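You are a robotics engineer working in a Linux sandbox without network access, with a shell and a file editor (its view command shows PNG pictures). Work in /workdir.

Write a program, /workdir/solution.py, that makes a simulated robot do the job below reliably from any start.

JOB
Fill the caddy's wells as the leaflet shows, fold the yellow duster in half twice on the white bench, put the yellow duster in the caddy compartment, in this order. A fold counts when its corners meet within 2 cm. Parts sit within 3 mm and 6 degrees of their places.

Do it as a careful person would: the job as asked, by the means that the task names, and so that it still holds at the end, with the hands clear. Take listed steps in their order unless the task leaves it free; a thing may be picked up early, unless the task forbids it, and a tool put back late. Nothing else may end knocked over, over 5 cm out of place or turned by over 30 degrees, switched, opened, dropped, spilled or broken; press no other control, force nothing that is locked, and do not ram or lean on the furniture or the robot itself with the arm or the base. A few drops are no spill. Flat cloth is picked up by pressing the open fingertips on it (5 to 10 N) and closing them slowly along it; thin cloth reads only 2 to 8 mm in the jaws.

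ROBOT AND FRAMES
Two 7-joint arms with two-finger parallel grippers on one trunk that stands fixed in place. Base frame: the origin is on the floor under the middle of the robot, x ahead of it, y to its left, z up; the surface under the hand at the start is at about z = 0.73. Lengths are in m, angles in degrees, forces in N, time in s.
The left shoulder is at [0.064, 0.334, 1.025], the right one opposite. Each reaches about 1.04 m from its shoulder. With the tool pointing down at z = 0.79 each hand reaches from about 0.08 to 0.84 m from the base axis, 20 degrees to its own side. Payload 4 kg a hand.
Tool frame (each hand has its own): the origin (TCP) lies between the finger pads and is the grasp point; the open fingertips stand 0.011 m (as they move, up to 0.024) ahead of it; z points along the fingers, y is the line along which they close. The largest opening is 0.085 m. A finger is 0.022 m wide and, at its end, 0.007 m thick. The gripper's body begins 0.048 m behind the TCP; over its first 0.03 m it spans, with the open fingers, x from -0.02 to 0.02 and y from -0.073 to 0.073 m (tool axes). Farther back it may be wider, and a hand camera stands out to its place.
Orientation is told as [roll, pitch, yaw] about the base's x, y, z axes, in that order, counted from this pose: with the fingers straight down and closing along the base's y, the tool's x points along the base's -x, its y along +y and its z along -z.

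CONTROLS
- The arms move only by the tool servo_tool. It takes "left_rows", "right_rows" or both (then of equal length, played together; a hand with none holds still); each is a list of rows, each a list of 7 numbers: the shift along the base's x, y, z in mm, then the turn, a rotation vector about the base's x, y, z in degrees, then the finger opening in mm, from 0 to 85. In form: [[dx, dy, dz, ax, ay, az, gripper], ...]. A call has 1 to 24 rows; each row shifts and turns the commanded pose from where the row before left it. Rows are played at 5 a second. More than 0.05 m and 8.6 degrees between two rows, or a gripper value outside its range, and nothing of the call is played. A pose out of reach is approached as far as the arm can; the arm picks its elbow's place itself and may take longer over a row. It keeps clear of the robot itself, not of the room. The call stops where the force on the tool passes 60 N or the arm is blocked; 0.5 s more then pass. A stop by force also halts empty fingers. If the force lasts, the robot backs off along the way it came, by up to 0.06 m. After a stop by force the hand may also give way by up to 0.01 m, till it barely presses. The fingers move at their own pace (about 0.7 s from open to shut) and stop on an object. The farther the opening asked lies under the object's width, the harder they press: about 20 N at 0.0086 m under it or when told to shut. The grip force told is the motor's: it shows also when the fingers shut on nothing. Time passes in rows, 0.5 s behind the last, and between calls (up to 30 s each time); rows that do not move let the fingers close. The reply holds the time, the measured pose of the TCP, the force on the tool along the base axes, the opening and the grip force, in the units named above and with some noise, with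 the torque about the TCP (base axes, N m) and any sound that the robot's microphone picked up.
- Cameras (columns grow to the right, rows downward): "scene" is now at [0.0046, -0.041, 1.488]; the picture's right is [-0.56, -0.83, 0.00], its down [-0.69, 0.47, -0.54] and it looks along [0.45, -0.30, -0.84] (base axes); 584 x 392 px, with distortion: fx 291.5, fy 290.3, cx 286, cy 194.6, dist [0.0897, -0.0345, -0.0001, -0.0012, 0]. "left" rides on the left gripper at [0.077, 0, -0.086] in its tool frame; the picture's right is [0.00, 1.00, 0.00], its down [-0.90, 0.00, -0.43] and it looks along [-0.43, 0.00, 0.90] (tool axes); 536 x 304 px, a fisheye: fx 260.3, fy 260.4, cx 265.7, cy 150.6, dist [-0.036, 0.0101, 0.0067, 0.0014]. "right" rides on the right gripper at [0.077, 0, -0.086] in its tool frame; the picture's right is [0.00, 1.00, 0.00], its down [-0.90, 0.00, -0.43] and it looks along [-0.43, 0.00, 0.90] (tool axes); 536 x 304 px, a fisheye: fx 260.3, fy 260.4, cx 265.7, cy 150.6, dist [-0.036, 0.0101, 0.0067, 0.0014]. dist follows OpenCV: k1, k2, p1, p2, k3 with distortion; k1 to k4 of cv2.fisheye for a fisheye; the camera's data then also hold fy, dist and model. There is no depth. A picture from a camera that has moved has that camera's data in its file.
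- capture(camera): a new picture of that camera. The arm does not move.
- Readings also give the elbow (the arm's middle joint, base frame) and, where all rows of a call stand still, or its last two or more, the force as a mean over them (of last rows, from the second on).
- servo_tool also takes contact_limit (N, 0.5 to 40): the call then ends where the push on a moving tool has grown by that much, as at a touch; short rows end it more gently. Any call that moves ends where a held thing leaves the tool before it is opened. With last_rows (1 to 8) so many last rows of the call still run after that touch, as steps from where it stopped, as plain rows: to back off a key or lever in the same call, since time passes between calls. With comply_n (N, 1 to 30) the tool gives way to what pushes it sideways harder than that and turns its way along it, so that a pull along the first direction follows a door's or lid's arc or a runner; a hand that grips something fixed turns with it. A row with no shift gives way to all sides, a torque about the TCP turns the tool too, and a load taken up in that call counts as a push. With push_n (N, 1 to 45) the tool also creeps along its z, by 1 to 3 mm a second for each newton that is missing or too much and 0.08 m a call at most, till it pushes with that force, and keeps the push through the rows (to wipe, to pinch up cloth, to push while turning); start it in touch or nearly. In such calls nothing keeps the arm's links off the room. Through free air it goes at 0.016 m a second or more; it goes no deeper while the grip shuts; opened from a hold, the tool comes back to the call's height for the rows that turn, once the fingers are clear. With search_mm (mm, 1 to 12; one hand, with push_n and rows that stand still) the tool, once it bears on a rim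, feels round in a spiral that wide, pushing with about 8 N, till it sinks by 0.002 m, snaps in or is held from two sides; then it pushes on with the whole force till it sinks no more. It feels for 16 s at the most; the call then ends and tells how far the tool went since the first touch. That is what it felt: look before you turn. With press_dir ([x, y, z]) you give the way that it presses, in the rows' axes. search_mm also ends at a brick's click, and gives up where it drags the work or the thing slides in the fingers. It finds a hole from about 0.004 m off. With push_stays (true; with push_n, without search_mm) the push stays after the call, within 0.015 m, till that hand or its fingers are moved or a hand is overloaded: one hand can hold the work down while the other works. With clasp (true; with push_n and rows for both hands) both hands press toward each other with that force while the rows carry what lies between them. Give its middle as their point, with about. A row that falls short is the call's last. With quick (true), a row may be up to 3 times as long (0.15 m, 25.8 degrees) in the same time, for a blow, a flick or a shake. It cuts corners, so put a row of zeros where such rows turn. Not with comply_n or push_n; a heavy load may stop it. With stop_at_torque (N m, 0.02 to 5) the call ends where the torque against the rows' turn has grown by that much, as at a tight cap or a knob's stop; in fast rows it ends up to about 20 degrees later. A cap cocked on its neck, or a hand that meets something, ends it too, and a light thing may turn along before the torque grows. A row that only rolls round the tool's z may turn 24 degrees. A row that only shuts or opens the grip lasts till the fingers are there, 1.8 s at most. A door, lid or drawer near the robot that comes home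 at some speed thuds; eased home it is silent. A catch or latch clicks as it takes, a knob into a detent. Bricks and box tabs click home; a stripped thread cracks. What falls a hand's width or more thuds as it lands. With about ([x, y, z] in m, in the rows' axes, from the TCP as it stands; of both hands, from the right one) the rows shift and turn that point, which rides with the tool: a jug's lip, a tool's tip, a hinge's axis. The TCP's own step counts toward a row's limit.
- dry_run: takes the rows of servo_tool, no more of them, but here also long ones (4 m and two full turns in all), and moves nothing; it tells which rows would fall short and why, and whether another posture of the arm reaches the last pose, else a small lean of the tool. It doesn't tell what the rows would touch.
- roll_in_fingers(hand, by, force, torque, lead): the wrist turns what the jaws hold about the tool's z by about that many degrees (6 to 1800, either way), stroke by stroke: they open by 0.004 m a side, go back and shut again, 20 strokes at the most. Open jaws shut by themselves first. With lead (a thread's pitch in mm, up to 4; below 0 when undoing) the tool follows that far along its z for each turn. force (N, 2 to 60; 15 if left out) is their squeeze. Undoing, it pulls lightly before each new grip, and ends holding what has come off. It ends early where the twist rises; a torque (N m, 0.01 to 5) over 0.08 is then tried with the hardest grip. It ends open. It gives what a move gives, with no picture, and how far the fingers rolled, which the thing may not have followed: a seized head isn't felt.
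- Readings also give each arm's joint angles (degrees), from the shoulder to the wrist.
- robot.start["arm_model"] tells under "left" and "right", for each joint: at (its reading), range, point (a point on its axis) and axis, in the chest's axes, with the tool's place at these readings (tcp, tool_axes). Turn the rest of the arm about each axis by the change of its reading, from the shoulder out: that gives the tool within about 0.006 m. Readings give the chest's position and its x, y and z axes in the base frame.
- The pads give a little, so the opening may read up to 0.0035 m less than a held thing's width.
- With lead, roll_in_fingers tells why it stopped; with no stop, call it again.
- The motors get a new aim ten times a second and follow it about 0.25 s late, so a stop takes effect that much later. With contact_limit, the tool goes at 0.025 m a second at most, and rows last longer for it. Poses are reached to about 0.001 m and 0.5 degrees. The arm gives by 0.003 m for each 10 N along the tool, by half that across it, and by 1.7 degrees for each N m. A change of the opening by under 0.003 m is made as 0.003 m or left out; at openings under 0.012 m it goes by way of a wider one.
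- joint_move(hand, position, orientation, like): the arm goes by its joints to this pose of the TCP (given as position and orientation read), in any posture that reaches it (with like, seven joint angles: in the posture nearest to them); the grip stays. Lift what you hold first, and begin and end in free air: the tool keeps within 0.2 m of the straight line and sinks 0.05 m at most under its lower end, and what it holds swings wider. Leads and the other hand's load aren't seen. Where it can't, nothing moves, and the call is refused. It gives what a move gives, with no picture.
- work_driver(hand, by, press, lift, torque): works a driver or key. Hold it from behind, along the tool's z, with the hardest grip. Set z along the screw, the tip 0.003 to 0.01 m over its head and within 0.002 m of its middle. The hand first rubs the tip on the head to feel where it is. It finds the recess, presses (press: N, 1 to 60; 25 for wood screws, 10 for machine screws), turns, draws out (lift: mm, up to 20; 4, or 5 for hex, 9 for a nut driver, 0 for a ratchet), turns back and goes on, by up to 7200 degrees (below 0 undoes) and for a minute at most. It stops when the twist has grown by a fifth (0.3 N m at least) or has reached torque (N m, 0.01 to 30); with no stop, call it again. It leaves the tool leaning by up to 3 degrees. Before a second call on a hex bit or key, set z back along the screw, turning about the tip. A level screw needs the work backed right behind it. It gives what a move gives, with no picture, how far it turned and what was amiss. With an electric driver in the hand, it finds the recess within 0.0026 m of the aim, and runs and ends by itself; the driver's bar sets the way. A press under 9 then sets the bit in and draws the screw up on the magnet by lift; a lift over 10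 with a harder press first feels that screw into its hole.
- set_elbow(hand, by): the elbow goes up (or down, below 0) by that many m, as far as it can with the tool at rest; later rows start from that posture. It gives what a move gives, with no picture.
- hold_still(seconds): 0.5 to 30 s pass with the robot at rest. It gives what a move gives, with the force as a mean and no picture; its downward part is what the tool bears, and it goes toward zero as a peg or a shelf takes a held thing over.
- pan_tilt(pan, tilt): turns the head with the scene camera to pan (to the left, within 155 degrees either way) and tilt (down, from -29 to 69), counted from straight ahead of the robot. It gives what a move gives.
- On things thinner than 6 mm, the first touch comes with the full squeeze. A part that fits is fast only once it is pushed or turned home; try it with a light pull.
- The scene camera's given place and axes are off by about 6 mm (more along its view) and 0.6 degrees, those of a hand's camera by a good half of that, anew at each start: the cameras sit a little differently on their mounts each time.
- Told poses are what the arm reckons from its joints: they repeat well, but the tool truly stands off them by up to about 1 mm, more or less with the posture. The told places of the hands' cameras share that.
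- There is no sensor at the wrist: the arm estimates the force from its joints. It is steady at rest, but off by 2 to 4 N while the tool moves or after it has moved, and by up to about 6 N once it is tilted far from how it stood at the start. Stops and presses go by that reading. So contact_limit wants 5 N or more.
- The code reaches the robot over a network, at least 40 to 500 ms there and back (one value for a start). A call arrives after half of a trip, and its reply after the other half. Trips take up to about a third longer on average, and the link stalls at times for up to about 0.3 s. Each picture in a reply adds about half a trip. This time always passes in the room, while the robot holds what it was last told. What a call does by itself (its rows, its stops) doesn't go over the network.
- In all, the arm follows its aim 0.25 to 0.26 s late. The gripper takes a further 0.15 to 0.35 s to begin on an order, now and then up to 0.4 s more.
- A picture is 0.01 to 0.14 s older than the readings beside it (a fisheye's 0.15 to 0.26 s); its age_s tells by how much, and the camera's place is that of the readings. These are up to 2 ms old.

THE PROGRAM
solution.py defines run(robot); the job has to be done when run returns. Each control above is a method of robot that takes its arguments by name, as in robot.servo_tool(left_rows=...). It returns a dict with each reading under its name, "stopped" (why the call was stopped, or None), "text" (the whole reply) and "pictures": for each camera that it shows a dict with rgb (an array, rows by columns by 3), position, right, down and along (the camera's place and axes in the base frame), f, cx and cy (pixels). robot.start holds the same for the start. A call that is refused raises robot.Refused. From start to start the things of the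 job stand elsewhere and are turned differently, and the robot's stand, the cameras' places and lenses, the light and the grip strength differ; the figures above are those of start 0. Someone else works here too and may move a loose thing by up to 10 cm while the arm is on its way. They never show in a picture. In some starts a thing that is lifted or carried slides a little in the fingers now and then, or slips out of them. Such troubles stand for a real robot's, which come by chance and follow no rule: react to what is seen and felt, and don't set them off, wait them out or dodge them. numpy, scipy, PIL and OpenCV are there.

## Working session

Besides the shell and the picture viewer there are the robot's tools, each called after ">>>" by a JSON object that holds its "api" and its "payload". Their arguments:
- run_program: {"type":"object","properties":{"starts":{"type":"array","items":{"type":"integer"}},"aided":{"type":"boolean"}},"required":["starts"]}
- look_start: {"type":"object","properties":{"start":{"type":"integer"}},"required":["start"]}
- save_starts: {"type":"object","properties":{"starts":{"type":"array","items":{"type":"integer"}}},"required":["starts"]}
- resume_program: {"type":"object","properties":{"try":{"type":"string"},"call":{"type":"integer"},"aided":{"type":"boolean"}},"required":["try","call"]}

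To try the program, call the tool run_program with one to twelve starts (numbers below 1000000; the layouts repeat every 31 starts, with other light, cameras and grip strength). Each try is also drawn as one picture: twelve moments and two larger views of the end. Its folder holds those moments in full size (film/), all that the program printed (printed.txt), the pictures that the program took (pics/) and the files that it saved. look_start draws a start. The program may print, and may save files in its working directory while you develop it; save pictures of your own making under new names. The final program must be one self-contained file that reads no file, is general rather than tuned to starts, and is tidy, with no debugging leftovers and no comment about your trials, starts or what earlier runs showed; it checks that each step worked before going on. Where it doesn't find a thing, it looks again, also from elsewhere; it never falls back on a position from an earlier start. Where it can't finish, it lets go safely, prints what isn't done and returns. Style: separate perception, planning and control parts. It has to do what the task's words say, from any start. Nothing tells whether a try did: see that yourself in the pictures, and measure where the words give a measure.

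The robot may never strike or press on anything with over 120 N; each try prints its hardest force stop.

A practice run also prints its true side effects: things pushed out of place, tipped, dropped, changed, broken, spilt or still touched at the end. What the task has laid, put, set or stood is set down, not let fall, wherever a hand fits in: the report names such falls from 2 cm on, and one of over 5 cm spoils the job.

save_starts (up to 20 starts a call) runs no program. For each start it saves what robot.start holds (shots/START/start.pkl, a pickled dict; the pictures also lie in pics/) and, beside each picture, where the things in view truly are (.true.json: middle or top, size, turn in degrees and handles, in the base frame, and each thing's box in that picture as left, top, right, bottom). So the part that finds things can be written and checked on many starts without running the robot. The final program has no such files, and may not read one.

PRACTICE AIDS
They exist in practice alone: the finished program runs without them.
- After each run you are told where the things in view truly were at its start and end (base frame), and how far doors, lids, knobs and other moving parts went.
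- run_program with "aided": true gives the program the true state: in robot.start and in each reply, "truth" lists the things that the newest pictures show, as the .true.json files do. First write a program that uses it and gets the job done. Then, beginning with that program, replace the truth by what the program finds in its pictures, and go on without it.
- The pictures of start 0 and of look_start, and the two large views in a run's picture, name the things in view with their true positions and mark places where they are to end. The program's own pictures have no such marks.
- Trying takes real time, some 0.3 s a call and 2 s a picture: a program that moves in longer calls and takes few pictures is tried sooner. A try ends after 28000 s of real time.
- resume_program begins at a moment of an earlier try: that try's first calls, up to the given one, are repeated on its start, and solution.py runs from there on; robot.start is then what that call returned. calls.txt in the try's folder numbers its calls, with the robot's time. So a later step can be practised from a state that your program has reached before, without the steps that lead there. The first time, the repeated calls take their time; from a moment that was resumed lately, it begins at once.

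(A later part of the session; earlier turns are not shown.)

```bash
cd /workdir; cat src/00_head.py src/10_geometry.py src/20_hand.py src/70_route.py src/80_rig.py
```

```text
"""Fill the caddy's wells as the leaflet shows, fold the duster twice and stow it."""

import copy
import functools
import itertools
from collections import namedtuple

import cv2
import numpy as np
from scipy import ndimage, optimize
from scipy.spatial.transform import Rotation
# --------------------------------------------------------------------------------------
# Geometry
# --------------------------------------------------------------------------------------

UP = np.array([0.0, 0.0, 1.0])
Pose = namedtuple("Pose", "p R")


def unit(v):
    v = np.asarray(v, float)
    return v / np.maximum(np.linalg.norm(v, axis=-1, keepdims=True), 1e-12)


def length(v):
    return np.linalg.norm(v, axis=-1)


def level(point, height=0.0):
    """The same place at another height."""
    point = np.asarray(point, float)
    return np.concatenate([point[..., :2], np.full(point.shape[:-1] + (1,), height)], axis=-1)


def wrap(angle):
    return (angle + np.pi) % (2 * np.pi) - np.pi


def heading(v):
    return np.arctan2(v[1], v[0])


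def along(angle):
    return np.stack([np.cos(angle), np.sin(angle), np.zeros_like(angle)], axis=-1)


def turn(vector):
    return Rotation.from_rotvec(vector).as_matrix()


def turn_vector(R):
    return Rotation.from_matrix(R).as_rotvec()


def upright(x, y, z, yaw):
    return Pose(np.array([x, y, z], float), turn(UP * yaw))


def place(frame, local):
    """Points of a frame, told in the frame that it stands in."""
    return frame.p + np.asarray(local, float) @ frame.R.T


def local_to(frame, points):
    return (np.asarray(points, float) - frame.p) @ frame.R


def compose(outer, inner):
    return Pose(place(outer, inner.p), outer.R @ inner.R)


def inverse(frame):
    return Pose(-frame.p @ frame.R, frame.R.T)


def moved(pose, by):
    return Pose(pose.p + by, pose.R)


def lattice(*axes):
    """All points of a grid, the first axis running down the rows."""
    return np.stack(np.meshgrid(*map(np.atleast_1d, axes), indexing="ij"), axis=-1).squeeze()


def circle(centre, radius, count):
    """Points and tangents of a level circle, anticlockwise from above."""
    spokes = along(np.linspace(0, 2 * np.pi, count, endpoint=False))
    return centre + radius * spokes, np.cross(UP, spokes)


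def segment(start, end, count):
    start, end = np.asarray(start, float), np.asarray(end, float)
    shares = (np.arange(count)[:, None] + 0.5) / count
    return start + shares * (end - start), np.tile(unit(end - start), (count, 1))


def polygon(corners, count):
    return joined(segment(a, b, count) for a, b in zip(corners, np.roll(corners, -1, axis=0)))


def rectangle(x_range, y_range, z=0.0):
    (x0, x1), (y0, y1) = x_range, y_range
    return np.array([[x0, y0, z], [x1, y0, z], [x1, y1, z], [x0, y1, z]])


def within(frame, ranges, points, margin=0.0):
    """Which points lie over a rectangle of a frame, or within a margin of it."""
    local, (lows, highs) = local_to(frame, points)[..., :2], np.transpose(ranges)
    return np.all((local > lows - margin) & (local < highs + margin), axis=-1)


def joined(curves):
    return tuple(np.concatenate(column) for column in zip(*curves))
# --------------------------------------------------------------------------------------
# The robot's shape and reach
# --------------------------------------------------------------------------------------

HANDS = ("left", "right")
OTHER = {"left": "right", "right": "left"}
SHOULDER = {"left": np.array([0.06, 0.33, 1.025]), "right": np.array([0.06, -0.33, 1.025])}
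ROBOT_PLATE, ROBOT_PLATE_TOP = ((-0.1, 0.17), (-0.465, 0.465)), 0.74
WRIST_BACK = 0.31
STRETCH = (0.28, 0.703)
ROLL_LIMIT = np.radians(158)
WIDE_OPEN = 0.085
FINGER_HALF_WIDTH = 0.011
FINGER_THICKNESS = 0.007


def fingertip(opening):
    """How far the fingertips stand ahead of the TCP."""
    return np.sqrt(0.0575 ** 2 - (opening / 2 - 0.0057) ** 2) - 0.033


def hand_links(opening):
    """The hand as four-sided prisms in the tool frame, each as two faces of four corners."""
    y, z = opening / 2, fingertip(opening)
    swing = np.arcsin((y - 0.0057) / 0.0575)
    ky, kz = 0.0306 + 0.0317 * np.sin(swing + 1.0), -0.0835 + 0.0317 * np.cos(swing + 1.0)
    finger = [
        (0.011, [(y, z), (y + 0.007, z), (y + 0.007, z - 0.04), (y, z - 0.04)]),
        (0.008, [(y, z - 0.006), (y + 0.012, z - 0.006), (y + 0.017, z - 0.04), (y, z - 0.04)]),
        (0.014, [(y + 0.002, z - 0.038), (y + 0.029, z - 0.043), (y + 0.029, z - 0.058), (y + 0.002, z - 0.058)]),
        (0.014, [(y + 0.020, z - 0.055), (y + 0.031, z - 0.046), (ky + 0.008, kz + 0.003), (ky - 0.006, kz - 0.006)]),
        (0.020, [(y + 0.001, z - 0.039), (y + 0.014, z - 0.042), (0.024, -0.080), (0.005, -0.074)]),
    ]
    links = [[[(x, side * v, w) for v, w in section] for x in (-half, half)]
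             for half, section in finger for side in (-1, 1)]
    blocks = [((-0.038, 0.038), 0.043, -0.066), ((0.03, 0.105), 0.027, -0.06)]
    links += [[rectangle(xs, (-half, half), w) for w in (front, -0.13)] for xs, half, front in blocks]
    return np.array(links)


@functools.lru_cache(maxsize=None)
def hand_skin(opening):
    """Points on the hand and the wrist, close enough together that no part fits between them."""
    points = [circle(UP * z, 0.048, 18)[0] for z in np.arange(-0.13, -0.37, -0.03)]
    for one, other in hand_links(opening):
        for k in range(4):
            for a, b in ((one[k], one[k - 1]), (other[k], other[k - 1]), (one[k], other[k]), (one[k], other[k - 1])):
                points.append(np.linspace(a, b, int(length(b - a) / 0.011) + 2))
    return np.unique(np.concatenate(points).round(4), axis=0)


def tool_frame(side, tilt=0.0):
    """Fingers down with the camera toward `side`; a positive tilt (degrees) points them that way too."""
    x, tilt = unit(level(side)), np.radians(tilt)
    return np.column_stack([x * np.cos(tilt) + UP * np.sin(tilt), np.cross(x, UP),
                            x * np.sin(tilt) - UP * np.cos(tilt)])


def swing_and_twist(R):
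    """The turn that leans the tool out of the vertical, and the heading of its camera."""
    axis = np.cross(-UP, R[:, 2])
    swing = unit(axis) * np.arctan2(length(axis), -R[2, 2])
    return swing, heading(turn(-swing) @ R[:, 0])


def shoulder_to_wrist(hand, pose):
    return pose.p - WRIST_BACK * pose.R[:, 2] - SHOULDER[hand]


def wrist_roll(hand, pose):
    return wrap(swing_and_twist(pose.R)[1] - heading(shoulder_to_wrist(hand, pose)))


def in_reach(hand, pose):
    return STRETCH[0] <= length(shoulder_to_wrist(hand, pose)) <= STRETCH[1]


def can_take(hand, pose):
    return in_reach(hand, pose) and abs(wrist_roll(hand, pose)) < ROLL_LIMIT


def leaned_into_reach(hand, point, R, local=(0.0, 0.0, 0.0)):
    """The pose that puts a point of the tool on `point`, leaning from R no more than the reach asks."""
    pose = Pose(point - R @ local, R)
    arm = shoulder_to_wrist(hand, pose)
    axis = unit(np.cross(R[:, 2], arm)) * (1 if length(arm) > STRETCH[1] else -1)
    for lean in np.radians(np.arange(0.5, 60, 0.5)):
        if in_reach(hand, pose):
            break
        leaned = turn(axis * lean) @ R
        pose = Pose(point - leaned @ local, leaned)
    return pose
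# --------------------------------------------------------------------------------------
# Planning: free space and routes
# --------------------------------------------------------------------------------------

ROW_SHIFT, ROW_TURN = 0.04, np.radians(8)
TRAVEL_MARGIN = 0.012


class Terrain:
    """How high everything on and around the bench stands, with a margin beside and over each thing."""

    def __init__(self, scene, margin, headroom, without=None):
        self.grid = Grid(scene.bench, (-0.5, 0.35), (-0.5, 0.5), 0.002)
        self.margin = margin
        self.height = scene.ground(self.grid.points, margin) + headroom
        x, y, _ = np.moveaxis(local_to(scene.leaflet, self.grid.points), -1, 0)
        slope = BENCH_TOP + (x + margin + 0.004) / np.tan(LEAFLET_LEAN)
        self._raise((y < LEAFLET_WIDTH / 2 + margin + 0.004), np.minimum(slope, BENCH_TOP + LEAFLET_HEIGHT))
        self._raise(self.grid.local[..., 0] > BENCH_DEPTH / 2 - 0.02 - margin, 3.0)
        for part, pose in scene.parts.items():
            if part is not without:
                self._add_part(part, pose)
        if scene.missing():
            self._raise(True, CADDY_FLOOR + max(map(height_of, PARTS)) + headroom)

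    def _raise(self, where, height):
        self.height = np.maximum(self.height, np.where(where, height, 0.0))

    def _add_part(self, part, pose):
        points = place(pose, part_skin(part, 0.0015))
        tops = np.zeros(self.grid.shape, np.float32)
        np.maximum.at(tops, self.grid.cells(points), points[:, 2] + self.margin)
        size = 2 * max(round(self.margin / self.grid.cell), 1) + 1
        self._raise(True, cv2.dilate(tops, cv2.getStructuringElement(cv2.MORPH_ELLIPSE, (size, size))))

    def lift(self, pose, skin):
        """How far these points of a tool at this pose must rise to be clear; below 0 if they are."""
        points = place(pose, skin)
        return float(np.max(self.height[self.grid.cells(points)] - points[:, 2]))


def turning(hand, start, goal, joint):
    """The tool's axes from share 0 to share 1 of a move, the way round that spares the last joint."""
    (swing, twist), (end_swing, end_twist) = swing_and_twist(start.R), swing_and_twist(goal.R)
    roll = joint + wrap(wrist_roll(hand, start) - joint)
    bearing = wrap(heading(shoulder_to_wrist(hand, goal)) - heading(shoulder_to_wrist(hand, start)))
    by = wrist_roll(hand, goal) - roll + bearing
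    if abs(wrap(by)) < 0.4:
        by = wrap(by)
    return (lambda share: turn(swing + (end_swing - swing) * share) @ tool_frame(along(twist + by * share)),
            np.hypot(length(end_swing - swing), by))


def rows_between(a, b, step=ROW_SHIFT):
    return int(max(length(b.p - a.p) / step, length(turn_vector(b.R @ a.R.T)) / ROW_TURN) / 1.04) + 1


def poses_between(a, b, count):
    """Evenly from after a up to b."""
    by = turn_vector(b.R @ a.R.T)
    return [Pose(a.p + (b.p - a.p) * share, turn(by * share) @ a.R) for share in np.arange(1, count + 1) / count]


def in_rows(poses, step=ROW_SHIFT):
    """The way through these nearby poses, after the first, cut into rows."""
    return [row for a, b in zip(poses, poses[1:]) for row in poses_between(a, b, rows_between(a, b, step))]


def playable(starts, tracks):
    """Lists of (pose, opening) by hand, made equally long, with every step that is too long for a row cut up."""
    rows, lasts = {hand: [] for hand in tracks}, dict(starts)
    for k in range(max(map(len, tracks.values()))):
        goals = {hand: track[min(k, len(track) - 1)] for hand, track in tracks.items()}
        count = max(rows_between(lasts[hand], pose) for hand, (pose, _) in goals.items())
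        for hand, (pose, opening) in goals.items():
            rows[hand] += [(row, opening) for row in poses_between(lasts[hand], pose, count)]
            lasts[hand] = pose
    return rows


def route(terrain, hand, start, goal, skin, joint):
    """Up, across and down from start to goal, as low and as directly as the terrain allows."""
    axes, angle = turning(hand, start, goal, joint)
    inward = -terrain.grid.frame.R[:, 0]
    aside = np.cross(UP, unit(level(goal.p - start.p) + 1e-6))
    middle = (start.p + goal.p) / 2
    options = []
    for via in [middle, middle + 0.07 * aside, middle - 0.07 * aside, middle + 0.2 * inward,
                start.p + 0.12 * inward, goal.p + 0.12 * inward, start.p + 0.25 * inward, goal.p + 0.25 * inward]:
        marks = np.cumsum([0.0, length(via - start.p) + 1e-6, length(goal.p - via) + 1e-6])
        count = int(max(marks[2] / ROW_SHIFT, angle / ROW_TURN)) + 1
        shares = np.linspace(0, 1, 2 * count + 1)
        points = np.column_stack([np.interp(shares * marks[2], marks, xs) for xs in zip(start.p, via, goal.p)])
        poses = [leaned_into_reach(hand, point, axes(share)) for point, share in zip(points, shares)]
        lifts = ndimage.maximum_filter1d([max(terrain.lift(pose, skin), 0.0) for pose in poses], 5)
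        options.append((0.01 * count + 0.2 * marks[2] + 4 * lifts.max(), lifts[::2], poses[::2]))
        if lifts.max() <= max(lifts[0], lifts[-1]) < 0.1:
            break
    _, lifts, poses = min(options, key=lambda option: option[0])
    if lifts.max() > 0.35:
        return None
    across = [leaned_into_reach(hand, pose.p + UP * lift, pose.R) for pose, lift in zip(poses, lifts)]
    rise = [start] + [moved(start, UP * lifts[0])] * (2 if lifts[0] > 0.002 else 0)
    fall = [moved(goal, UP * lifts[-1])] * (2 if lifts[-1] > 0.002 else 0) + [goal]
    return in_rows(rise + across[1:-1] + fall)


def parking(hand, bench):
    """A pose out to the hand's own side, well away from the wall behind the bench."""
    side = 1 if hand == "left" else -1
    for bearing in np.radians(np.arange(70, -30, -10)) * side:
        point = level(SHOULDER[hand] + 0.33 * along(bearing), 1.0)
        if local_to(bench, point)[0] < 0.06:
            break
    return Pose(point, tool_frame(along(bearing - side * 1.4)))
# --------------------------------------------------------------------------------------
# Control: the arms and their cameras
# --------------------------------------------------------------------------------------

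MOST_ROWS = 24
DOWN = [0.0, 0.0, -1.0]
TOOL_AT_ZERO = [-1.0, 1.0, -1.0]


class Setback(Exception):
    """A step did not work; the message tells which."""


class Rig:
    """Both arms, with what they read and what they were last told."""

    def __init__(self, robot):
        self.robot = robot
        self._read(robot.start)
        self.aim = dict(self.pose)
        self.opening = {hand: min(self.width(hand), WIDE_OPEN) for hand in HANDS}
        self.mount = {hand: np.zeros(6) for hand in HANDS}
        self.at_rest = True

    def _read(self, reply):
        self.reply = reply
        self.pose = {hand: Pose(np.array(reply[hand + "_position"]),
                                Rotation.from_euler("xyz", reply[hand + "_orientation"], degrees=True).as_matrix()
                                * TOOL_AT_ZERO) for hand in HANDS}

    def width(self, hand):
        return self.reply[hand + "_gripper_width"]

    def force(self, hand):
        return np.array(self.reply[hand + "_ft_force"])

    def last_joint(self, hand):
        return np.radians(self.reply[hand + "_joint angles"][6]) * (-1 if hand == "left" else 1)

    def wait(self, seconds=0.5):
        self._read(self.robot.hold_still(seconds=seconds))

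    def turn_head(self, pan, tilt):
        self._read(self.robot.pan_tilt(pan=pan, tilt=tilt))
        self.wait()

    def rest(self):
        """Waits until neither the arms nor the fingers move."""
        for _ in range(6):
            if self.at_rest:
                break
            before = {hand: (self.pose[hand], self.width(hand)) for hand in HANDS}
            self.wait()
            self.at_rest = all(length(self.pose[hand].p - pose.p) < 0.0008 and abs(self.width(hand) - width) < 0.0005
                               and length(turn_vector(self.pose[hand].R @ pose.R.T)) < 0.006
                               for hand, (pose, width) in before.items())

    def settle(self, *hands):
        """In free air: takes the poses reached as the ones to go on from."""
        self.rest()
        self.aim.update({hand: self.pose[hand] for hand in hands})

    def view_of(self, camera, picture):
        if camera not in HANDS:
            return View(picture)
        return View(picture, self.pose[camera], self.width(camera), self.mount[camera])

    def look(self, camera):
        self.rest()
        return self.view_of(camera, self.robot.capture(camera=camera)["pictures"][camera])

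    def _rows(self, hand, track):
        lasts = [self.aim[hand]] + [pose for pose, _ in track]
        return [np.r_[(pose.p - last.p) * 1000, np.degrees(turn_vector(pose.R @ last.R.T)), opening * 1000].tolist()
                for last, (pose, opening) in zip(lasts, track)]

    def _astray(self, hands):
        return any(length(self.pose[hand].p - self.aim[hand].p) > 0.009
                   or length(turn_vector(self.pose[hand].R @ self.aim[hand].R.T)) > 0.08 for hand in hands)

    def play(self, tracks, **options):
        """Plays lists of (pose, opening) by hand, and tells why they were stopped, if they were."""
        tracks = playable(self.aim, tracks)
        for first in range(0, max(map(len, tracks.values())), MOST_ROWS):
            piece = {hand: track[first:first + MOST_ROWS] for hand, track in tracks.items()}
            self._read(self.robot.servo_tool(**{hand + "_rows": self._rows(hand, piece[hand]) for hand in piece}, **options))
            self.at_rest = False
            for hand in piece:
                self.aim[hand], self.opening[hand] = piece[hand][-1]
            stopped = self.reply["stopped"]
            if not stopped and "push_n" not in options and self._astray(tracks):
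                self.rest()
                stopped = "the arm fell short" if self._astray(tracks) else None
            if stopped:
                self.aim.update({hand: self.pose[hand] for hand in tracks})
                return stopped
        return None

    def follow(self, ways, opening=None, **options):
        """Plays lists of poses by hand, with one more row at the end for the arm to catch up."""
        return self.play({hand: [(pose, self.opening[hand] if opening is None else opening) for pose in way + way[-1:]]
                          for hand, way in ways.items()}, **options)

    def move(self, goals, step=ROW_SHIFT, opening=None, **options):
        """Straight to nearby poses."""
        return self.follow({hand: in_rows([self.aim[hand], goal], step) for hand, goal in goals.items()}, opening, **options)

    def shift(self, hands, by, step=ROW_SHIFT, **options):
        return self.move({hand: moved(self.aim[hand], by) for hand in hands}, step, **options)

    def grip(self, hands, opening, rows=2, **options):
        return self.play({hand: [(self.aim[hand], opening)] * rows for hand in hands}, **options)

    def press(self, hands, force, rows=2, **options):
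        """Creeps straight down until the tools push with this force, and goes on from where they end."""
        self.play({hand: [(self.aim[hand], self.opening[hand])] * rows for hand in hands}, push_n=force, press_dir=DOWN, **options)
        self.aim.update({hand: self.pose[hand] for hand in hands})

    def is_awry(self, hand):
        """Whether the arm has worked itself into a posture with the elbow out or the wrist bent backward."""
        joints = self.reply[hand + "_joint angles"]
        return abs(joints[2]) > 35 or abs(joints[4]) > 45 or joints[5] < 0

    def rearrange(self, hand):
        """In free air: brings an arm that is awry back to having its elbow up."""
        if not self.is_awry(hand):
            return
        pose, sign = self.aim[hand], -1 if hand == "left" else 1
        bearing, roll = sign * np.degrees([heading(shoulder_to_wrist(hand, pose)), wrist_roll(hand, pose)])
        angles = Rotation.from_matrix(pose.R * TOOL_AT_ZERO).as_euler("xyz", degrees=True)
        log('REARRANGE', np.round(self.reply[hand + '_joint angles']))
        try:
            self._read(self.robot.joint_move(hand=hand, position=pose.p.tolist(), orientation=angles.tolist(),
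                                             like=[bearing, 25.0, 0.0, 100.0, 0.0, 55.0, roll]))
        except self.robot.Refused as e:
            log('REFUSED', e)
            self._read(self.robot.set_elbow(hand=hand, by=0.4))
        self.at_rest = False
        self.settle(hand)
        log('REARRANGED', np.round(self.reply[hand + "_joint angles"]), self.reply['text'][:0])

    def corrected(self, hand, goal):
        """The aim for a nearby pose, allowing for what the arm at rest now misses its aim by."""
        aim, pose = self.aim[hand], self.pose[hand]
        return Pose(goal.p + aim.p - pose.p, goal.R @ pose.R.T @ aim.R)

    def would_reach(self, ways):
        """Whether the robot expects to follow these lists of poses from where it stands."""
        count = max(map(len, ways.values()))
        picks = np.unique(np.linspace(0, count - 1, MOST_ROWS).round().astype(int))
        rows = {hand + "_rows": self._rows(hand, [(way[min(k, len(way) - 1)], self.opening[hand]) for k in picks])
                for hand, way in ways.items()}
        return not any("would fall short" in key for key in self.robot.dry_run(**rows))
```

```bash
cd /workdir; cat src/82_bench.py src/90_run.py src/57_duster.py exp/f1.py exp/dbg.py exp/cl.py
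```

```text
# --------------------------------------------------------------------------------------
# Control: getting about the bench and looking at it
# --------------------------------------------------------------------------------------

LOOK_HEIGHT, FREE_HEIGHT = 0.92, 0.96
SURVEY = ((0.02, 0.02), (0.02, 0.17), (0.12, 0.31), (0.0, 0.32), (-0.13, 0.32))
WIDER_SURVEY = ((-0.2, 0.15), (-0.15, 0.0), (-0.17, -0.2), (0.0, -0.2), (-0.05, 0.15), (0.2, 0.32), (-0.2, 0.32))


class Bench:
    """The robot at the bench: what it knows of the scene, and the moves that keep clear of it."""

    def __init__(self, robot):
        self.rig = Rig(robot)
        self.scene = None
        self.calibrated, self.parked = set(), set()
        self.hand = None

    def find_scene(self):
        """Finds the bench, the caddy and the leaflet, turning the head if the first pictures don't show them."""
        views = [self.rig.view_of(camera, picture) for camera, picture in self.rig.robot.start["pictures"].items()]
        for pan, tilt in ((0, 55), (40, 55), (-40, 55), (20, 68), (-20, 68), (None, None)):
            bench = find_bench(views)
            things = bench and (find_caddy(views, bench), find_leaflet(views, bench))
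            if things and None not in things:
                self.scene = Scene(bench, *things)
                return
            if pan is not None:
                self.rig.turn_head(pan, tilt)
                views.append(self.rig.look("scene"))
        raise Setback("the bench, the caddy and the leaflet were not all found")

    def way(self, hand, start, goal, joint, load=None):
        """Rows from start to goal. `load` is a held part with its pose in the tool frame."""
        skin = hand_skin(round(self.rig.opening[hand], 3) if load is None else opening_for(load[0], 0.0))
        if load is not None:
            skin = np.vstack([skin, place(load[1], part_skin(load[0], 0.008))])
        return route(Terrain(self.scene, TRAVEL_MARGIN, TRAVEL_MARGIN, load and load[0]), hand, start, goal, skin, joint)

    def travel(self, hand, goal, opening=None, load=None):
        rig = self.rig
        if opening is not None and abs(opening - rig.opening[hand]) > 0.001:
            rig.grip([hand], opening)
        rows = self.way(hand, rig.aim[hand], goal, rig.last_joint(hand), load)
        self.parked.discard(hand)
        if rows and rig.is_awry(hand) and not rig.would_reach({hand: rows}):
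            self.unwind(hand)
            rows = self.way(hand, rig.aim[hand], goal, rig.last_joint(hand), load)
        stopped = "no free way" if rows is None else rig.follow({hand: rows})
        if stopped:
            raise Setback(f"the {hand} hand did not get there: {stopped}")

    def unwind(self, hand):
        """Takes the hand up and away from the wall, where its arm is free to find a better posture."""
        rig, bench = self.rig, self.scene.bench
        high = leaned_into_reach(hand, level(rig.aim[hand].p, max(rig.aim[hand].p[2], FREE_HEIGHT)), rig.aim[hand].R)
        back = max(local_to(bench, high.p)[0] + 0.18, 0.0) * bench.R[:, 0]
        log('UNWIND', MM(high.p), np.round(rig.reply[hand + '_joint angles']))
        rig.follow({hand: in_rows([rig.aim[hand], high, leaned_into_reach(hand, high.p - back, high.R)])})
        rig.settle(hand)
        rig.rearrange(hand)

    def park(self, hand):
        if hand not in self.parked:
            self.travel(hand, parking(hand, self.scene.bench))
            self.parked.add(hand)

    def use(self, hand):
        """Makes room for a hand, and the first time finds how its camera sits."""
        self.park(OTHER[hand])
        self.hand = hand
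        if hand not in self.calibrated:
            self.calibrate(hand)

    def calibrate(self, hand):
        rig, scene = self.rig, self.scene
        point = level(place(scene.caddy, [0.06, 0.0, 0.0]), 0.87)
        rolls = np.radians([135, 45, -45, -135]) * (1 if wrist_roll(hand, rig.aim[hand]) > 0 else -1)
        views = []
        for roll in rolls:
            side = along(heading(point - SHOULDER[hand]) + roll)
            self.travel(hand, leaned_into_reach(hand, point, tool_frame(side)), WIDE_OPEN)
            views.append(rig.look(hand).without(scene.bodies()))
        caddy, fit = calibrate(views, scene.caddy, scene.empty_wells())
        if share_found(fit) < 0.8:
            again = calibrate(views, find_caddy(views, scene.bench) or caddy, scene.empty_wells())
            caddy, fit = max((caddy, fit), again, key=lambda found: share_found(found[1]))
        log('CALIBRATED', hand, round(share_found(fit), 2))
        if share_found(fit) < 0.6:
            raise Setback("the caddy was not found from close by")
        scene.move_caddy(caddy)
        rig.mount[hand] = fit.values[4:]
        self.calibrated.add(hand)
        return [view.mounted(rig.mount[hand]) for view in views]

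    def follow_caddy(self, view):
        """Brings the caddy's pose up to date from a hand's view, with the head's help if it has been moved.

        Tells how far it stood from where it was last seen.
        """
        scene, before = self.scene, self.scene.caddy
        caddy, fit = refine_caddy([view.without(scene.bodies())], before, scene.empty_wells())
        if share_found(fit) < 0.5:
            scene.move_caddy(find_caddy([view, self.rig.look("scene")], scene.bench, before) or before)
            caddy, fit = refine_caddy([view.without(scene.bodies())], scene.caddy, scene.empty_wells(), (12, 8, 5, 3, 2, 2))
        scene.move_caddy(caddy if share_found(fit) >= 0.5 else before)
        if share_found(fit) < 0.5:
            raise Setback("the caddy was not found")
        return length(place(caddy, rectangle(*CADDY_TOP_FACE)) - place(before, rectangle(*CADDY_TOP_FACE))).max()

    def look_over(self, point, height=LOOK_HEIGHT, local=(0.0, 0.0, 0.0)):
        """A view with a point of the tool over a point, and with the camera to the left or the right if that can be."""
        hand, now = self.hand, self.rig.aim[self.hand]
        terrain = Terrain(self.scene, TRAVEL_MARGIN, TRAVEL_MARGIN)

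        def cost(pose):
            roll = wrist_roll(hand, pose)
            return (abs(roll - wrist_roll(hand, now)) * 0.3 + 10 * (abs(roll) > ROLL_LIMIT) + 4 * length(swing_and_twist(pose.R)[0])
                    + 30 * max(terrain.lift(pose, hand_skin(WIDE_OPEN)), 0) + abs(pose.R[:, 0] @ self.scene.bench.R[:, 0]))

        pose = min((leaned_into_reach(hand, level(point, height), tool_frame(along(angle)), local) for angle in HEADINGS[::2]), key=cost)
        lift = max(terrain.lift(pose, hand_skin(WIDE_OPEN)), 0)
        if lift < 0.15:
            self.travel(hand, leaned_into_reach(hand, pose.p + UP * lift, pose.R), WIDE_OPEN)
        return self.rig.look(hand)

    def nearer_hand(self, point):
        return min(HANDS, key=lambda hand: abs(length(level(point - SHOULDER[hand])) - 0.4))

    def survey(self):
        """Looks the bench over, and tells the order of the parts that the leaflet shows."""
        scene = self.scene
        self.hand = self.nearer_hand(place(scene.bench, [0.0, 0.12, 0.0]))
        self.park(OTHER[self.hand])
        views = self.calibrate(self.hand)
        order = None
        for back, side in ((0.04, 0.0), (0.07, 0.06), (0.07, -0.06), (0.12, 0.0)):
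            views.append(self.look_over(place(scene.leaflet, [-back, PLAN_CENTRE[0] + side, 0.0]), 0.91))
            scene.leaflet = find_leaflet(views, scene.bench) or scene.leaflet
            order = read_plan(views, scene.leaflet)
            if order:
                break
        else:
            raise Setback("the leaflet could not be read")
        views += [self.look_over(place(scene.bench, [*stop, 0.0])) for stop in SURVEY]
        scene.bench = refine_bench(views, scene.bench)
        scene.board = find_board(views, scene.bench, scene.caddy)
        self.search(views)
        return order

    def search(self, views, first=()):
        """Looks for the parts whose places aren't known, from these points first and then all over the bench."""
        scene = self.scene
        stops = [*first, *(place(scene.bench, [*stop, 0.0]) for stop in (SURVEY if len(first) else ()) + WIDER_SURVEY)]
        while True:
            if len(views) > 1:
                find_parts(views, scene, min(SURE, LIKELY + 0.02 * len(stops)))
            if not scene.missing():
                return
            if not stops:
                raise Setback("not found: " + ", ".join(part.name for part in scene.missing()))
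            views.append(self.look_over(stops.pop(0)))

    def look_again(self, part):
        """Forgets where a part was, and looks for it, first round that place."""
        last = self.scene.parts.pop(part).p
        ahead, left = self.scene.bench.R.T[:2]
        self.search([], [last + 0.05 * left, last - 0.05 * left, last - 0.06 * ahead])
# --------------------------------------------------------------------------------------
# The job
# --------------------------------------------------------------------------------------

STEPS = ("fill the caddy's wells", "fold the duster in half", "fold it in half again", "put it in the compartment")


def worked(step, *arguments):
    """Does a step and tells whether it worked; if it didn't, prints why."""
    try:
        step(*arguments)
    except Exception as trouble:
        log('EXC', _tb.format_exc()[-700:].replace('\n', ' | '))
        print(f"Stopped: {trouble}")
        return False
    return True


def run(robot):
    bench, undone = Bench(robot), list(STEPS)
    if worked(bench.find_scene):
        filler, folder = Filler(bench), Folder(bench)
        for step in (filler.fill_all, folder.fold_once, folder.fold_again, folder.stow):
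            if not worked(step):
                break
            undone.pop(0)
        worked(filler.free_hand)
        worked(folder.let_go)
        if not undone and not worked(filler.check_all):
            undone.append(STEPS[0])
        for hand in HANDS:
            worked(bench.park, hand)
    print("Not done: " + "; ".join(undone) if undone else "Done.")
# --------------------------------------------------------------------------------------
# Perception: the duster
# --------------------------------------------------------------------------------------

DIAGONALS = rectangle((-1.0, 1.0), (-1.0, 1.0))
# The duster at one stage of folding: its depth and width, and the height of its top.
Stage = namedtuple("Stage", "depth width top")
FLAT = Stage(DUSTER_SIDE, DUSTER_SIDE, BENCH_TOP + 0.001)
HALVED = Stage(DUSTER_SIDE, 0.124, BENCH_TOP + 0.002)
QUARTERED = Stage(0.124, 0.124, BENCH_TOP + 0.004)
STOWED = QUARTERED._replace(top=CADDY_FLOOR + 0.004)
# corners: near right, far right, far left, near left; shown: which of them were in plain view, not inferred;
# area: which cells of the bench's grid are yellow (1), are not (0) or were not seen (nan).
Sheet = namedtuple("Sheet", "corners shown area")


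def yellowness(view):
    return np.clip(likeness(view.colour, YELLOW, 0.9) * 3 - 0.25, 0, 1)


def bench_grid(scene):
    return Grid(scene.bench, (-0.34, 0.2), (-0.4, 0.4), 0.00125)


def yellow_area(views, scene, stage):
    """The largest yellow patch, seen from above."""
    hiding = scene.bodies() + [caddy_box(scene.caddy)] * (stage is not STOWED)
    yellow = bench_grid(scene).paint([view.without(hiding) for view in views], map(yellowness, views), stage.top, np.nan)
    patches = cv2.morphologyEx((yellow > 0.5).astype(np.uint8), cv2.MORPH_OPEN, np.ones((2, 2), np.uint8), anchor=(0, 0))
    groups, _ = ndimage.label(cv2.dilate(patches, np.ones((21, 21), np.uint8)))
    largest = np.argmax(np.bincount((groups * patches).ravel(), minlength=2)[1:]) + 1
    return np.where(np.isnan(yellow), np.nan, ndimage.binary_fill_holes((groups == largest) & (yellow > 0.5)))


def corner_of(grid, area, direction, among=True):
    """The yellow that lies farthest in a direction, and whether all around it was seen."""
    reach = np.where((area == 1) & among, grid.points @ unit(direction), -np.inf)
    corner = grid.points[reach >= reach.max() - 0.0012].mean(axis=0) + 0.003 * unit(direction)
    return level(corner, BENCH_TOP), not np.isnan(area[length(grid.points - corner) < 0.008]).any()


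def find_duster(views, scene, stage):
    """The duster as these views show it; None if they show next to nothing of it."""
    grid, area = bench_grid(scene), yellow_area(views, scene, stage)
    if np.nansum(area) * grid.cell ** 2 < 0.003:
        return None
    _, _, angle = cv2.minAreaRect(grid.local[area == 1][:, :2].astype(np.float32))
    axes = grid.frame.R @ turn(UP * wrap(4 * np.radians(angle)) / 4)
    corners, shown = map(np.array, zip(*(corner_of(grid, area, axes @ diagonal) for diagonal in DIAGONALS)))
    if shown.sum() >= 2:
        model = DIAGONALS * [stage.depth / 2, stage.width / 2, 0.0]
        model, middle = model - model[shown].mean(axis=0), corners[shown].mean(axis=0)
        yaw = np.arctan2(np.cross(model, corners - middle)[shown, 2].sum(), np.sum((model * (corners - middle))[shown]))
        corners[~shown] = place(upright(*middle, yaw), model)[~shown]
    return Sheet(corners, shown, area)


def frame_of(corners):
    """The frame in the middle of four corners."""
    ahead, left = DIAGONALS.T[:2] @ corners
    return upright(*corners.mean(axis=0), heading(ahead + np.cross(left, UP)))


def lies_as_before(scene, sheet, before):
    """Whether the duster is where it was, in all of the bench's top that was seen both times."""
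    on_top = bench_grid(scene).local[..., 0] > 0.015 - BENCH_DEPTH / 2
    differ, common = (cv2.erode((cells & on_top).astype(np.uint8), np.ones((4, 4), np.uint8)).sum()
                      for cells in (abs(sheet.area - before.area) == 1, sheet.area + before.area == 2))
    return differ < 0.02 * common


def size_errors(sheet, stage):
    """By how much the right, far, left and near sides are longer than they should be."""
    return length(sheet.corners - np.roll(sheet.corners, -1, axis=0)) - [stage.depth, stage.width] * 2


def yellow_reach(view, starts, direction, most):
    """How far the yellow reaches from these points on the bench along a direction; nan if the view doesn't show it."""
    steps = np.arange(0, most, 0.0005)
    yellow, shown = view.sample(yellowness(view), starts[:, None] + steps[:, None] * direction)
    last = np.argmax(np.cumsum((yellow - 0.5) * shown, axis=1), axis=1)
    clear = [steps[k] for k, row in zip(last, shown) if 4 <= k < len(steps) - 5 and row[k - 4:k + 5].all()]
    return np.median(clear) if len(clear) > 1 else np.nan


def flanks(view, anchor, inward):
    """How far the duster reaches to either side of a pinch on its middle line."""
    starts = anchor + np.outer(np.linspace(-0.008, 0.012, 7), inward)
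    return np.array([0.06 + yellow_reach(view, starts + 0.06 * side, side, 0.09) for side in np.outer([1, -1], np.cross(inward, UP))])
# full job with logs; variants by start
_V=[dict(ASIDE=a,STOW_SHIFT=s,STOW_DRAG=d) for a in (0.0,0.028,0.042) for s,d in ((0.005,0.005),(-0.005,0.035))]
VAR=dict(_V[START//31%6],MAX_PULL=0.08*(START//186%2==0)); globals().update(VAR)
_fs=Bench.survey
def _survey(B):
    _B[0]=B; log('VAR',list(VAR.values())); order=_fs(B); S=B.scene
    def err(p): t=TRUTH.get(p.name); return t and float(round(length(middle_of(p,S.parts[p])-t['centre'])*1000,1))
    log('SURVEY',[p.name[0] for p in order],[err(p) for p in PARTS],B.rig.mount[B.hand]*1000); return order
Bench.survey=_survey
_co=Filler.carry_out
def _co2(F,t): log('MOVE',t.part.name,t.well,t.hand,round(t.cost,1),round(np.degrees(np.arcsin(t.pick.R[2,0]))),np.round(F.rig.reply[t.hand+'_joint angles'])); _co(F,t)
Filler.carry_out=_co2
import os as _os, pickle as _pk, time as _time, traceback as _tb
START=int(_os.getcwd().split('start')[-1].split('_')[0]) if 'start' in _os.getcwd() else 0
_LOG=open('log.txt','w'); _RIG=[None]; TRUTH={}
def log(*a):
    with np.printoptions(precision=4,suppress=True,linewidth=220): print('%6.1f'%(_RIG[0].reply['time'] if _RIG[0] else 0),*a,file=_LOG,flush=True)
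class _Spy:
    def __init__(s,r): s._r=r; s.n=0; s.last=r.start; s._t(r.start)
    def _t(s,o): TRUTH.update({t['name']:t for t in o.get('truth',[])})
    def __getattr__(s,k):
        f=getattr(s._r,k)
        if k in('start','Refused'): return f
        def call(**a):
            s.n+=1; o=f(**a); s.last=o; s._t(o)
            if o.get('stopped'): log('STOP',s.n,k,o['stopped'][:110])
            if k=='dry_run' and any('would fall short' in x for x in o): log('DRY',s.n,o['text'][:260].replace('\n',' '))
            if 'sound' in o['text'].lower() or 'thud' in o['text'].lower(): log('SOUND',s.n,[l for l in o['text'].split('\n') if 'sound' in l.lower() or 'thud' in l.lower()])
            return o
        return call
_init=Rig.__init__
def _init2(s,r): _init(s,r); _RIG[0]=s
Rig.__init__=_init2
_view=Rig.view_of
def _view2(s,camera,picture):
    v=_view(s,camera,picture); v.tag='%03d_%s'%(s.robot.n,camera)
    import inspect
    _pk.dump(dict(pic={k:x for k,x in picture.items()},tool=None if v.tool is None else tuple(v.tool),opening=v.opening,mount=s.mount.get(camera),truth=s.robot.last.get('truth'),time=s.reply['time'],
                  by=[f.function for f in inspect.stack()[1:6]]),open('v_'+v.tag+'.pkl','wb'))
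    return v
Rig.view_of=_view2
_play=Rig.play
def _play2(s,tracks,**o):
    r=_play(s,tracks,**o)
    if r and 'fell short' in r: log('SHORT',s.robot.n,[(h,s.pose[h].p,tracks[h][-1][0].p,np.round(s.reply[h+'_joint angles'])) for h in tracks],s.reply['text'][:200].replace('\n',' '))
    return r
Rig.play=_play2
_run=globals().get('run')
def run(robot):
    try: (globals().get('run2') or _run)(_Spy(robot))
    except Exception: log('EXC',_tb.format_exc()[-700:].replace('\n',' | '))
    log('END cpu',round(_time.process_time()))
_sb=Setback.__init__
def _sb2(s,*a): _sb(s,*a); log('SETBACK',*a)
Setback.__init__=_sb2
_B=[None]
def MM(p):
    b=_B[0].scene.bench; return ' '.join('(%d %d)'%tuple(np.round(x[:2]*1000)) for x in local_to(b,np.reshape(p,(-1,3))))
def rel(tag,pinches=None):
    B=_B[0]; d={t['name']:t for t in B.rig.robot.last.get('truth',[])}.get('yellow duster') if 'pictures' in B.rig.robot.last and B.rig.robot.last['pictures'] else None
    if not d:
        o=B.rig.robot.capture(camera='right'); B.rig.view_of('right',o['pictures']['right']); d={t['name']:t for t in o.get('truth',[])}.get('yellow duster')
    if not d: log('REL',tag,'not seen'); return
    c0=np.array(d['own_corners']); c=local_to(B.scene.bench,c0)*1000; D=np.linalg.norm(c[:,None]-c[None],axis=2); x=''
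    if pinches: x=[int(round(abs((c0[k]-pinches[h].anchor)@pinches[h].across)*1000)) for h in HANDS for k in sorted(sorted(range(4),key=lambda k:length(c0[k]-pinches[h].anchor))[:2],key=lambda k:-c[k,0])]
    if tag in('fold1','swung'): x='gap %d'%np.sort(D,axis=1)[:,1].max()
    log('REL',tag,' '.join('(%d %d %d)'%tuple(np.round(v)) for v in c),'max',round(D.max()),'top',round(d['top_z']*1000-730),x)
def truth_bench(robot):
    B=Bench(robot); _B[0]=B; B.find_scene(); S=B.scene; T=TRUTH
    t=T['white bench']; S.bench=upright(*t['top'][:2],BENCH_TOP,np.radians(t['yaw']+90))
    t=T.get('polishing project board'); S.board=upright(*t['centre'][:2],BOARD_TOP,np.radians(t['yaw']+90)) if t else Pose(place(S.bench,[-.095,.18,0]),S.bench.R)
    for p in PARTS:
        t=T.get(p.name); S.parts[p]=upright(*t['centre'][:2],t['centre'][2]-height_of(p)/2,0) if t else upright(*place(S.bench,[0.1,0.33,0]),0)
    return B
```

```bash
cd /workdir; ls runs | tail -30 | tr '\n' ' '; cat tmp/lg.sh; cat tmp/u12.py; cat exp/w1.py
```

```text
033_start1 033_start10 033_start12 033_start13 033_start17 033_start19 033_start2 033_start28 033_start3 033_start5 033_start6 034_start120 034_start130 034_start133 034_start156 034_start181 034_start227 034_start284 034_start313 034_start51 034_start78 034_start81 034_start96 035_start10 035_start19 035_start2 035_start28 035_start3 035_start5 036_start81 #!/bin/bash
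# usage: lg.sh RUN [pattern] [width]
for d in $(ls -d /workdir/runs/$1_start* | sed 's/.*start//' | sort -n); do echo "== $d"; grep -hE "${2:-.}" /workdir/runs/$1_start$d/log.txt | grep -v 'STOP.*changed by as much' | sed 's/np.float64//g; s/  */ /g' | cut -c1-${3:-150}; done
from plan import *
hand='right'
for s in map(int,sys.argv[1:]) if sys.argv[1:] else range(31):
    sc=truth_scene(s); sc.filled=list(PARTS); sc.move_caddy(sc.caddy); o=[]
    for askew in (0,12,22):
        grip=Grip(place(sc.bench,[-.304,-0.12,.002]),sc.bench.R[:,0],18,-1,askew); best={}
        for cost,way,forward in stowing_ways(sc,hand,grip,way_up(grip)[-1]):
            k=round(np.degrees(heading(forward@sc.bench.R))/90); lw=abs(forward@sc.caddy.R[:,1])>.7
            best.setdefault(k,'%s%s%d'%('ALBRB'[k if k>=0 else 4+k if k>-2 else 2],'=' if lw else '|',round(np.degrees(np.arcsin(-way[-1].R[2,2]/np.cos(np.radians(askew))))))+('o' if askew and abs(np.sin(2*(heading(forward)-heading(sc.caddy.R[:,0]))))>.1 else ''))
        o.append(' '.join(best.values()))
    print(s,np.round(local_to(sc.bench,SHOULDER[hand])[:2],2),np.round(local_to(sc.bench,sc.caddy.p)[:2],2),round(np.degrees(heading(sc.caddy.R[:,0]@sc.bench.R))),' ## '.join(o),flush=True)
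def J(B): return ' '.join('%d'%round(x) for x in B.rig.reply['right_joint angles'])
def try_moves(B,n):
    rig=B.rig; hand='right'; rig.settle(hand); now=rig.aim[hand]; ahead=B.scene.bench.R[:,0]
    out=unit(level(now.p-SHOULDER[hand]))
    C=[('same',now),('up',moved(now,UP*.12)),('near',moved(now,UP*.03-out*.15)),('upnear',moved(now,UP*.15-out*.12)),('lean30',Pose(now.p+UP*.08,leaning(now.R,-out,30))),
       ('right',moved(now,UP*.05+np.cross(out,UP)*.2)),('left',moved(now,UP*.05-np.cross(out,UP)*.15))]
    o=[]
    for name,pose in [C[0]]+C[1:][n%6:]+C[1:][:n%6]:
        bearing, roll = np.degrees([heading(shoulder_to_wrist(hand, pose)), wrist_roll(hand, pose)])
        angles = Rotation.from_matrix(pose.R * TOOL_AT_ZERO).as_euler("xyz", degrees=True); t=rig.reply['time']
        try: rig._read(rig.robot.joint_move(hand=hand, position=pose.p.tolist(), orientation=angles.tolist(), like=[bearing, 25.0, 0.0, 100.0, 0.0, 55.0, roll]))
        except rig.robot.Refused as e: o.append(name+' no'); continue
        rig.at_rest=False; rig.settle(hand); o.append('%s OK %s %.0fs'%(name,J(B),rig.reply['time']-t))
        if rig.reply['right_joint angles'][5]>0: break
    log('MOVES',o)
def run2(robot):
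    B=truth_bench(robot); rig=B.rig; S=B.scene; hand='right'; B.park('left'); B.hand=hand; touch={hand:FACES_TOUCH}; n=START
    log('BENCH',S.bench.p,np.degrees(heading(S.bench.R[:,0])),past_plate(S))
    for y in (-0.15,-0.10,-0.05):
        if y>past_plate(S)+0.01: continue
        for askew in (0,12,22):
            grip=Grip(place(S.bench,[-.304,y,.002]),S.bench.R[:,0],18,-1,askew); down=way_in(grip); up=way_up(grip)
            if not fits_at_edge(S, compose(by_faces(grip), Pose(-FACES_TOUCH, np.eye(3)))): log('NOFIT',y,askew); continue
            B.travel(hand, leaned_into_reach(hand, down[0].p + UP * 0.06, down[0].R, FACES_TOUCH), FACES_WIDTH); rig.rearrange(hand); j0=J(B)
            if not rig.would_reach(carrying(touch, {hand: down + up}, floor=0.0)): log('NOREACH',y,askew); continue
            s=rig.follow(carrying(touch, {hand: down[:3]}, 0.03, 0.0)); rig.settle(hand); j1=J(B)
            up=[moved(p,UP*.004-grip.forward*.03*(k<2)) for k,p in enumerate(up)]; o=[]
            s=s or rig.follow(carrying(touch, {hand: [down[2],up[0]]}, 0.01, 0.0))
            s=s or rig.follow(carrying(touch,{hand:up},floor=0.0)); rig.settle(hand)
            log('TRY',y,askew,s,j0,'|',j1,'|',J(B))
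            rig.follow({hand:in_rows([rig.aim[hand],leaned_into_reach(hand,level(rig.aim[hand].p,FREE_HEIGHT),rig.aim[hand].R)])})
            if rig.reply['right_joint angles'][5]<0: try_moves(B,n); n+=1
```

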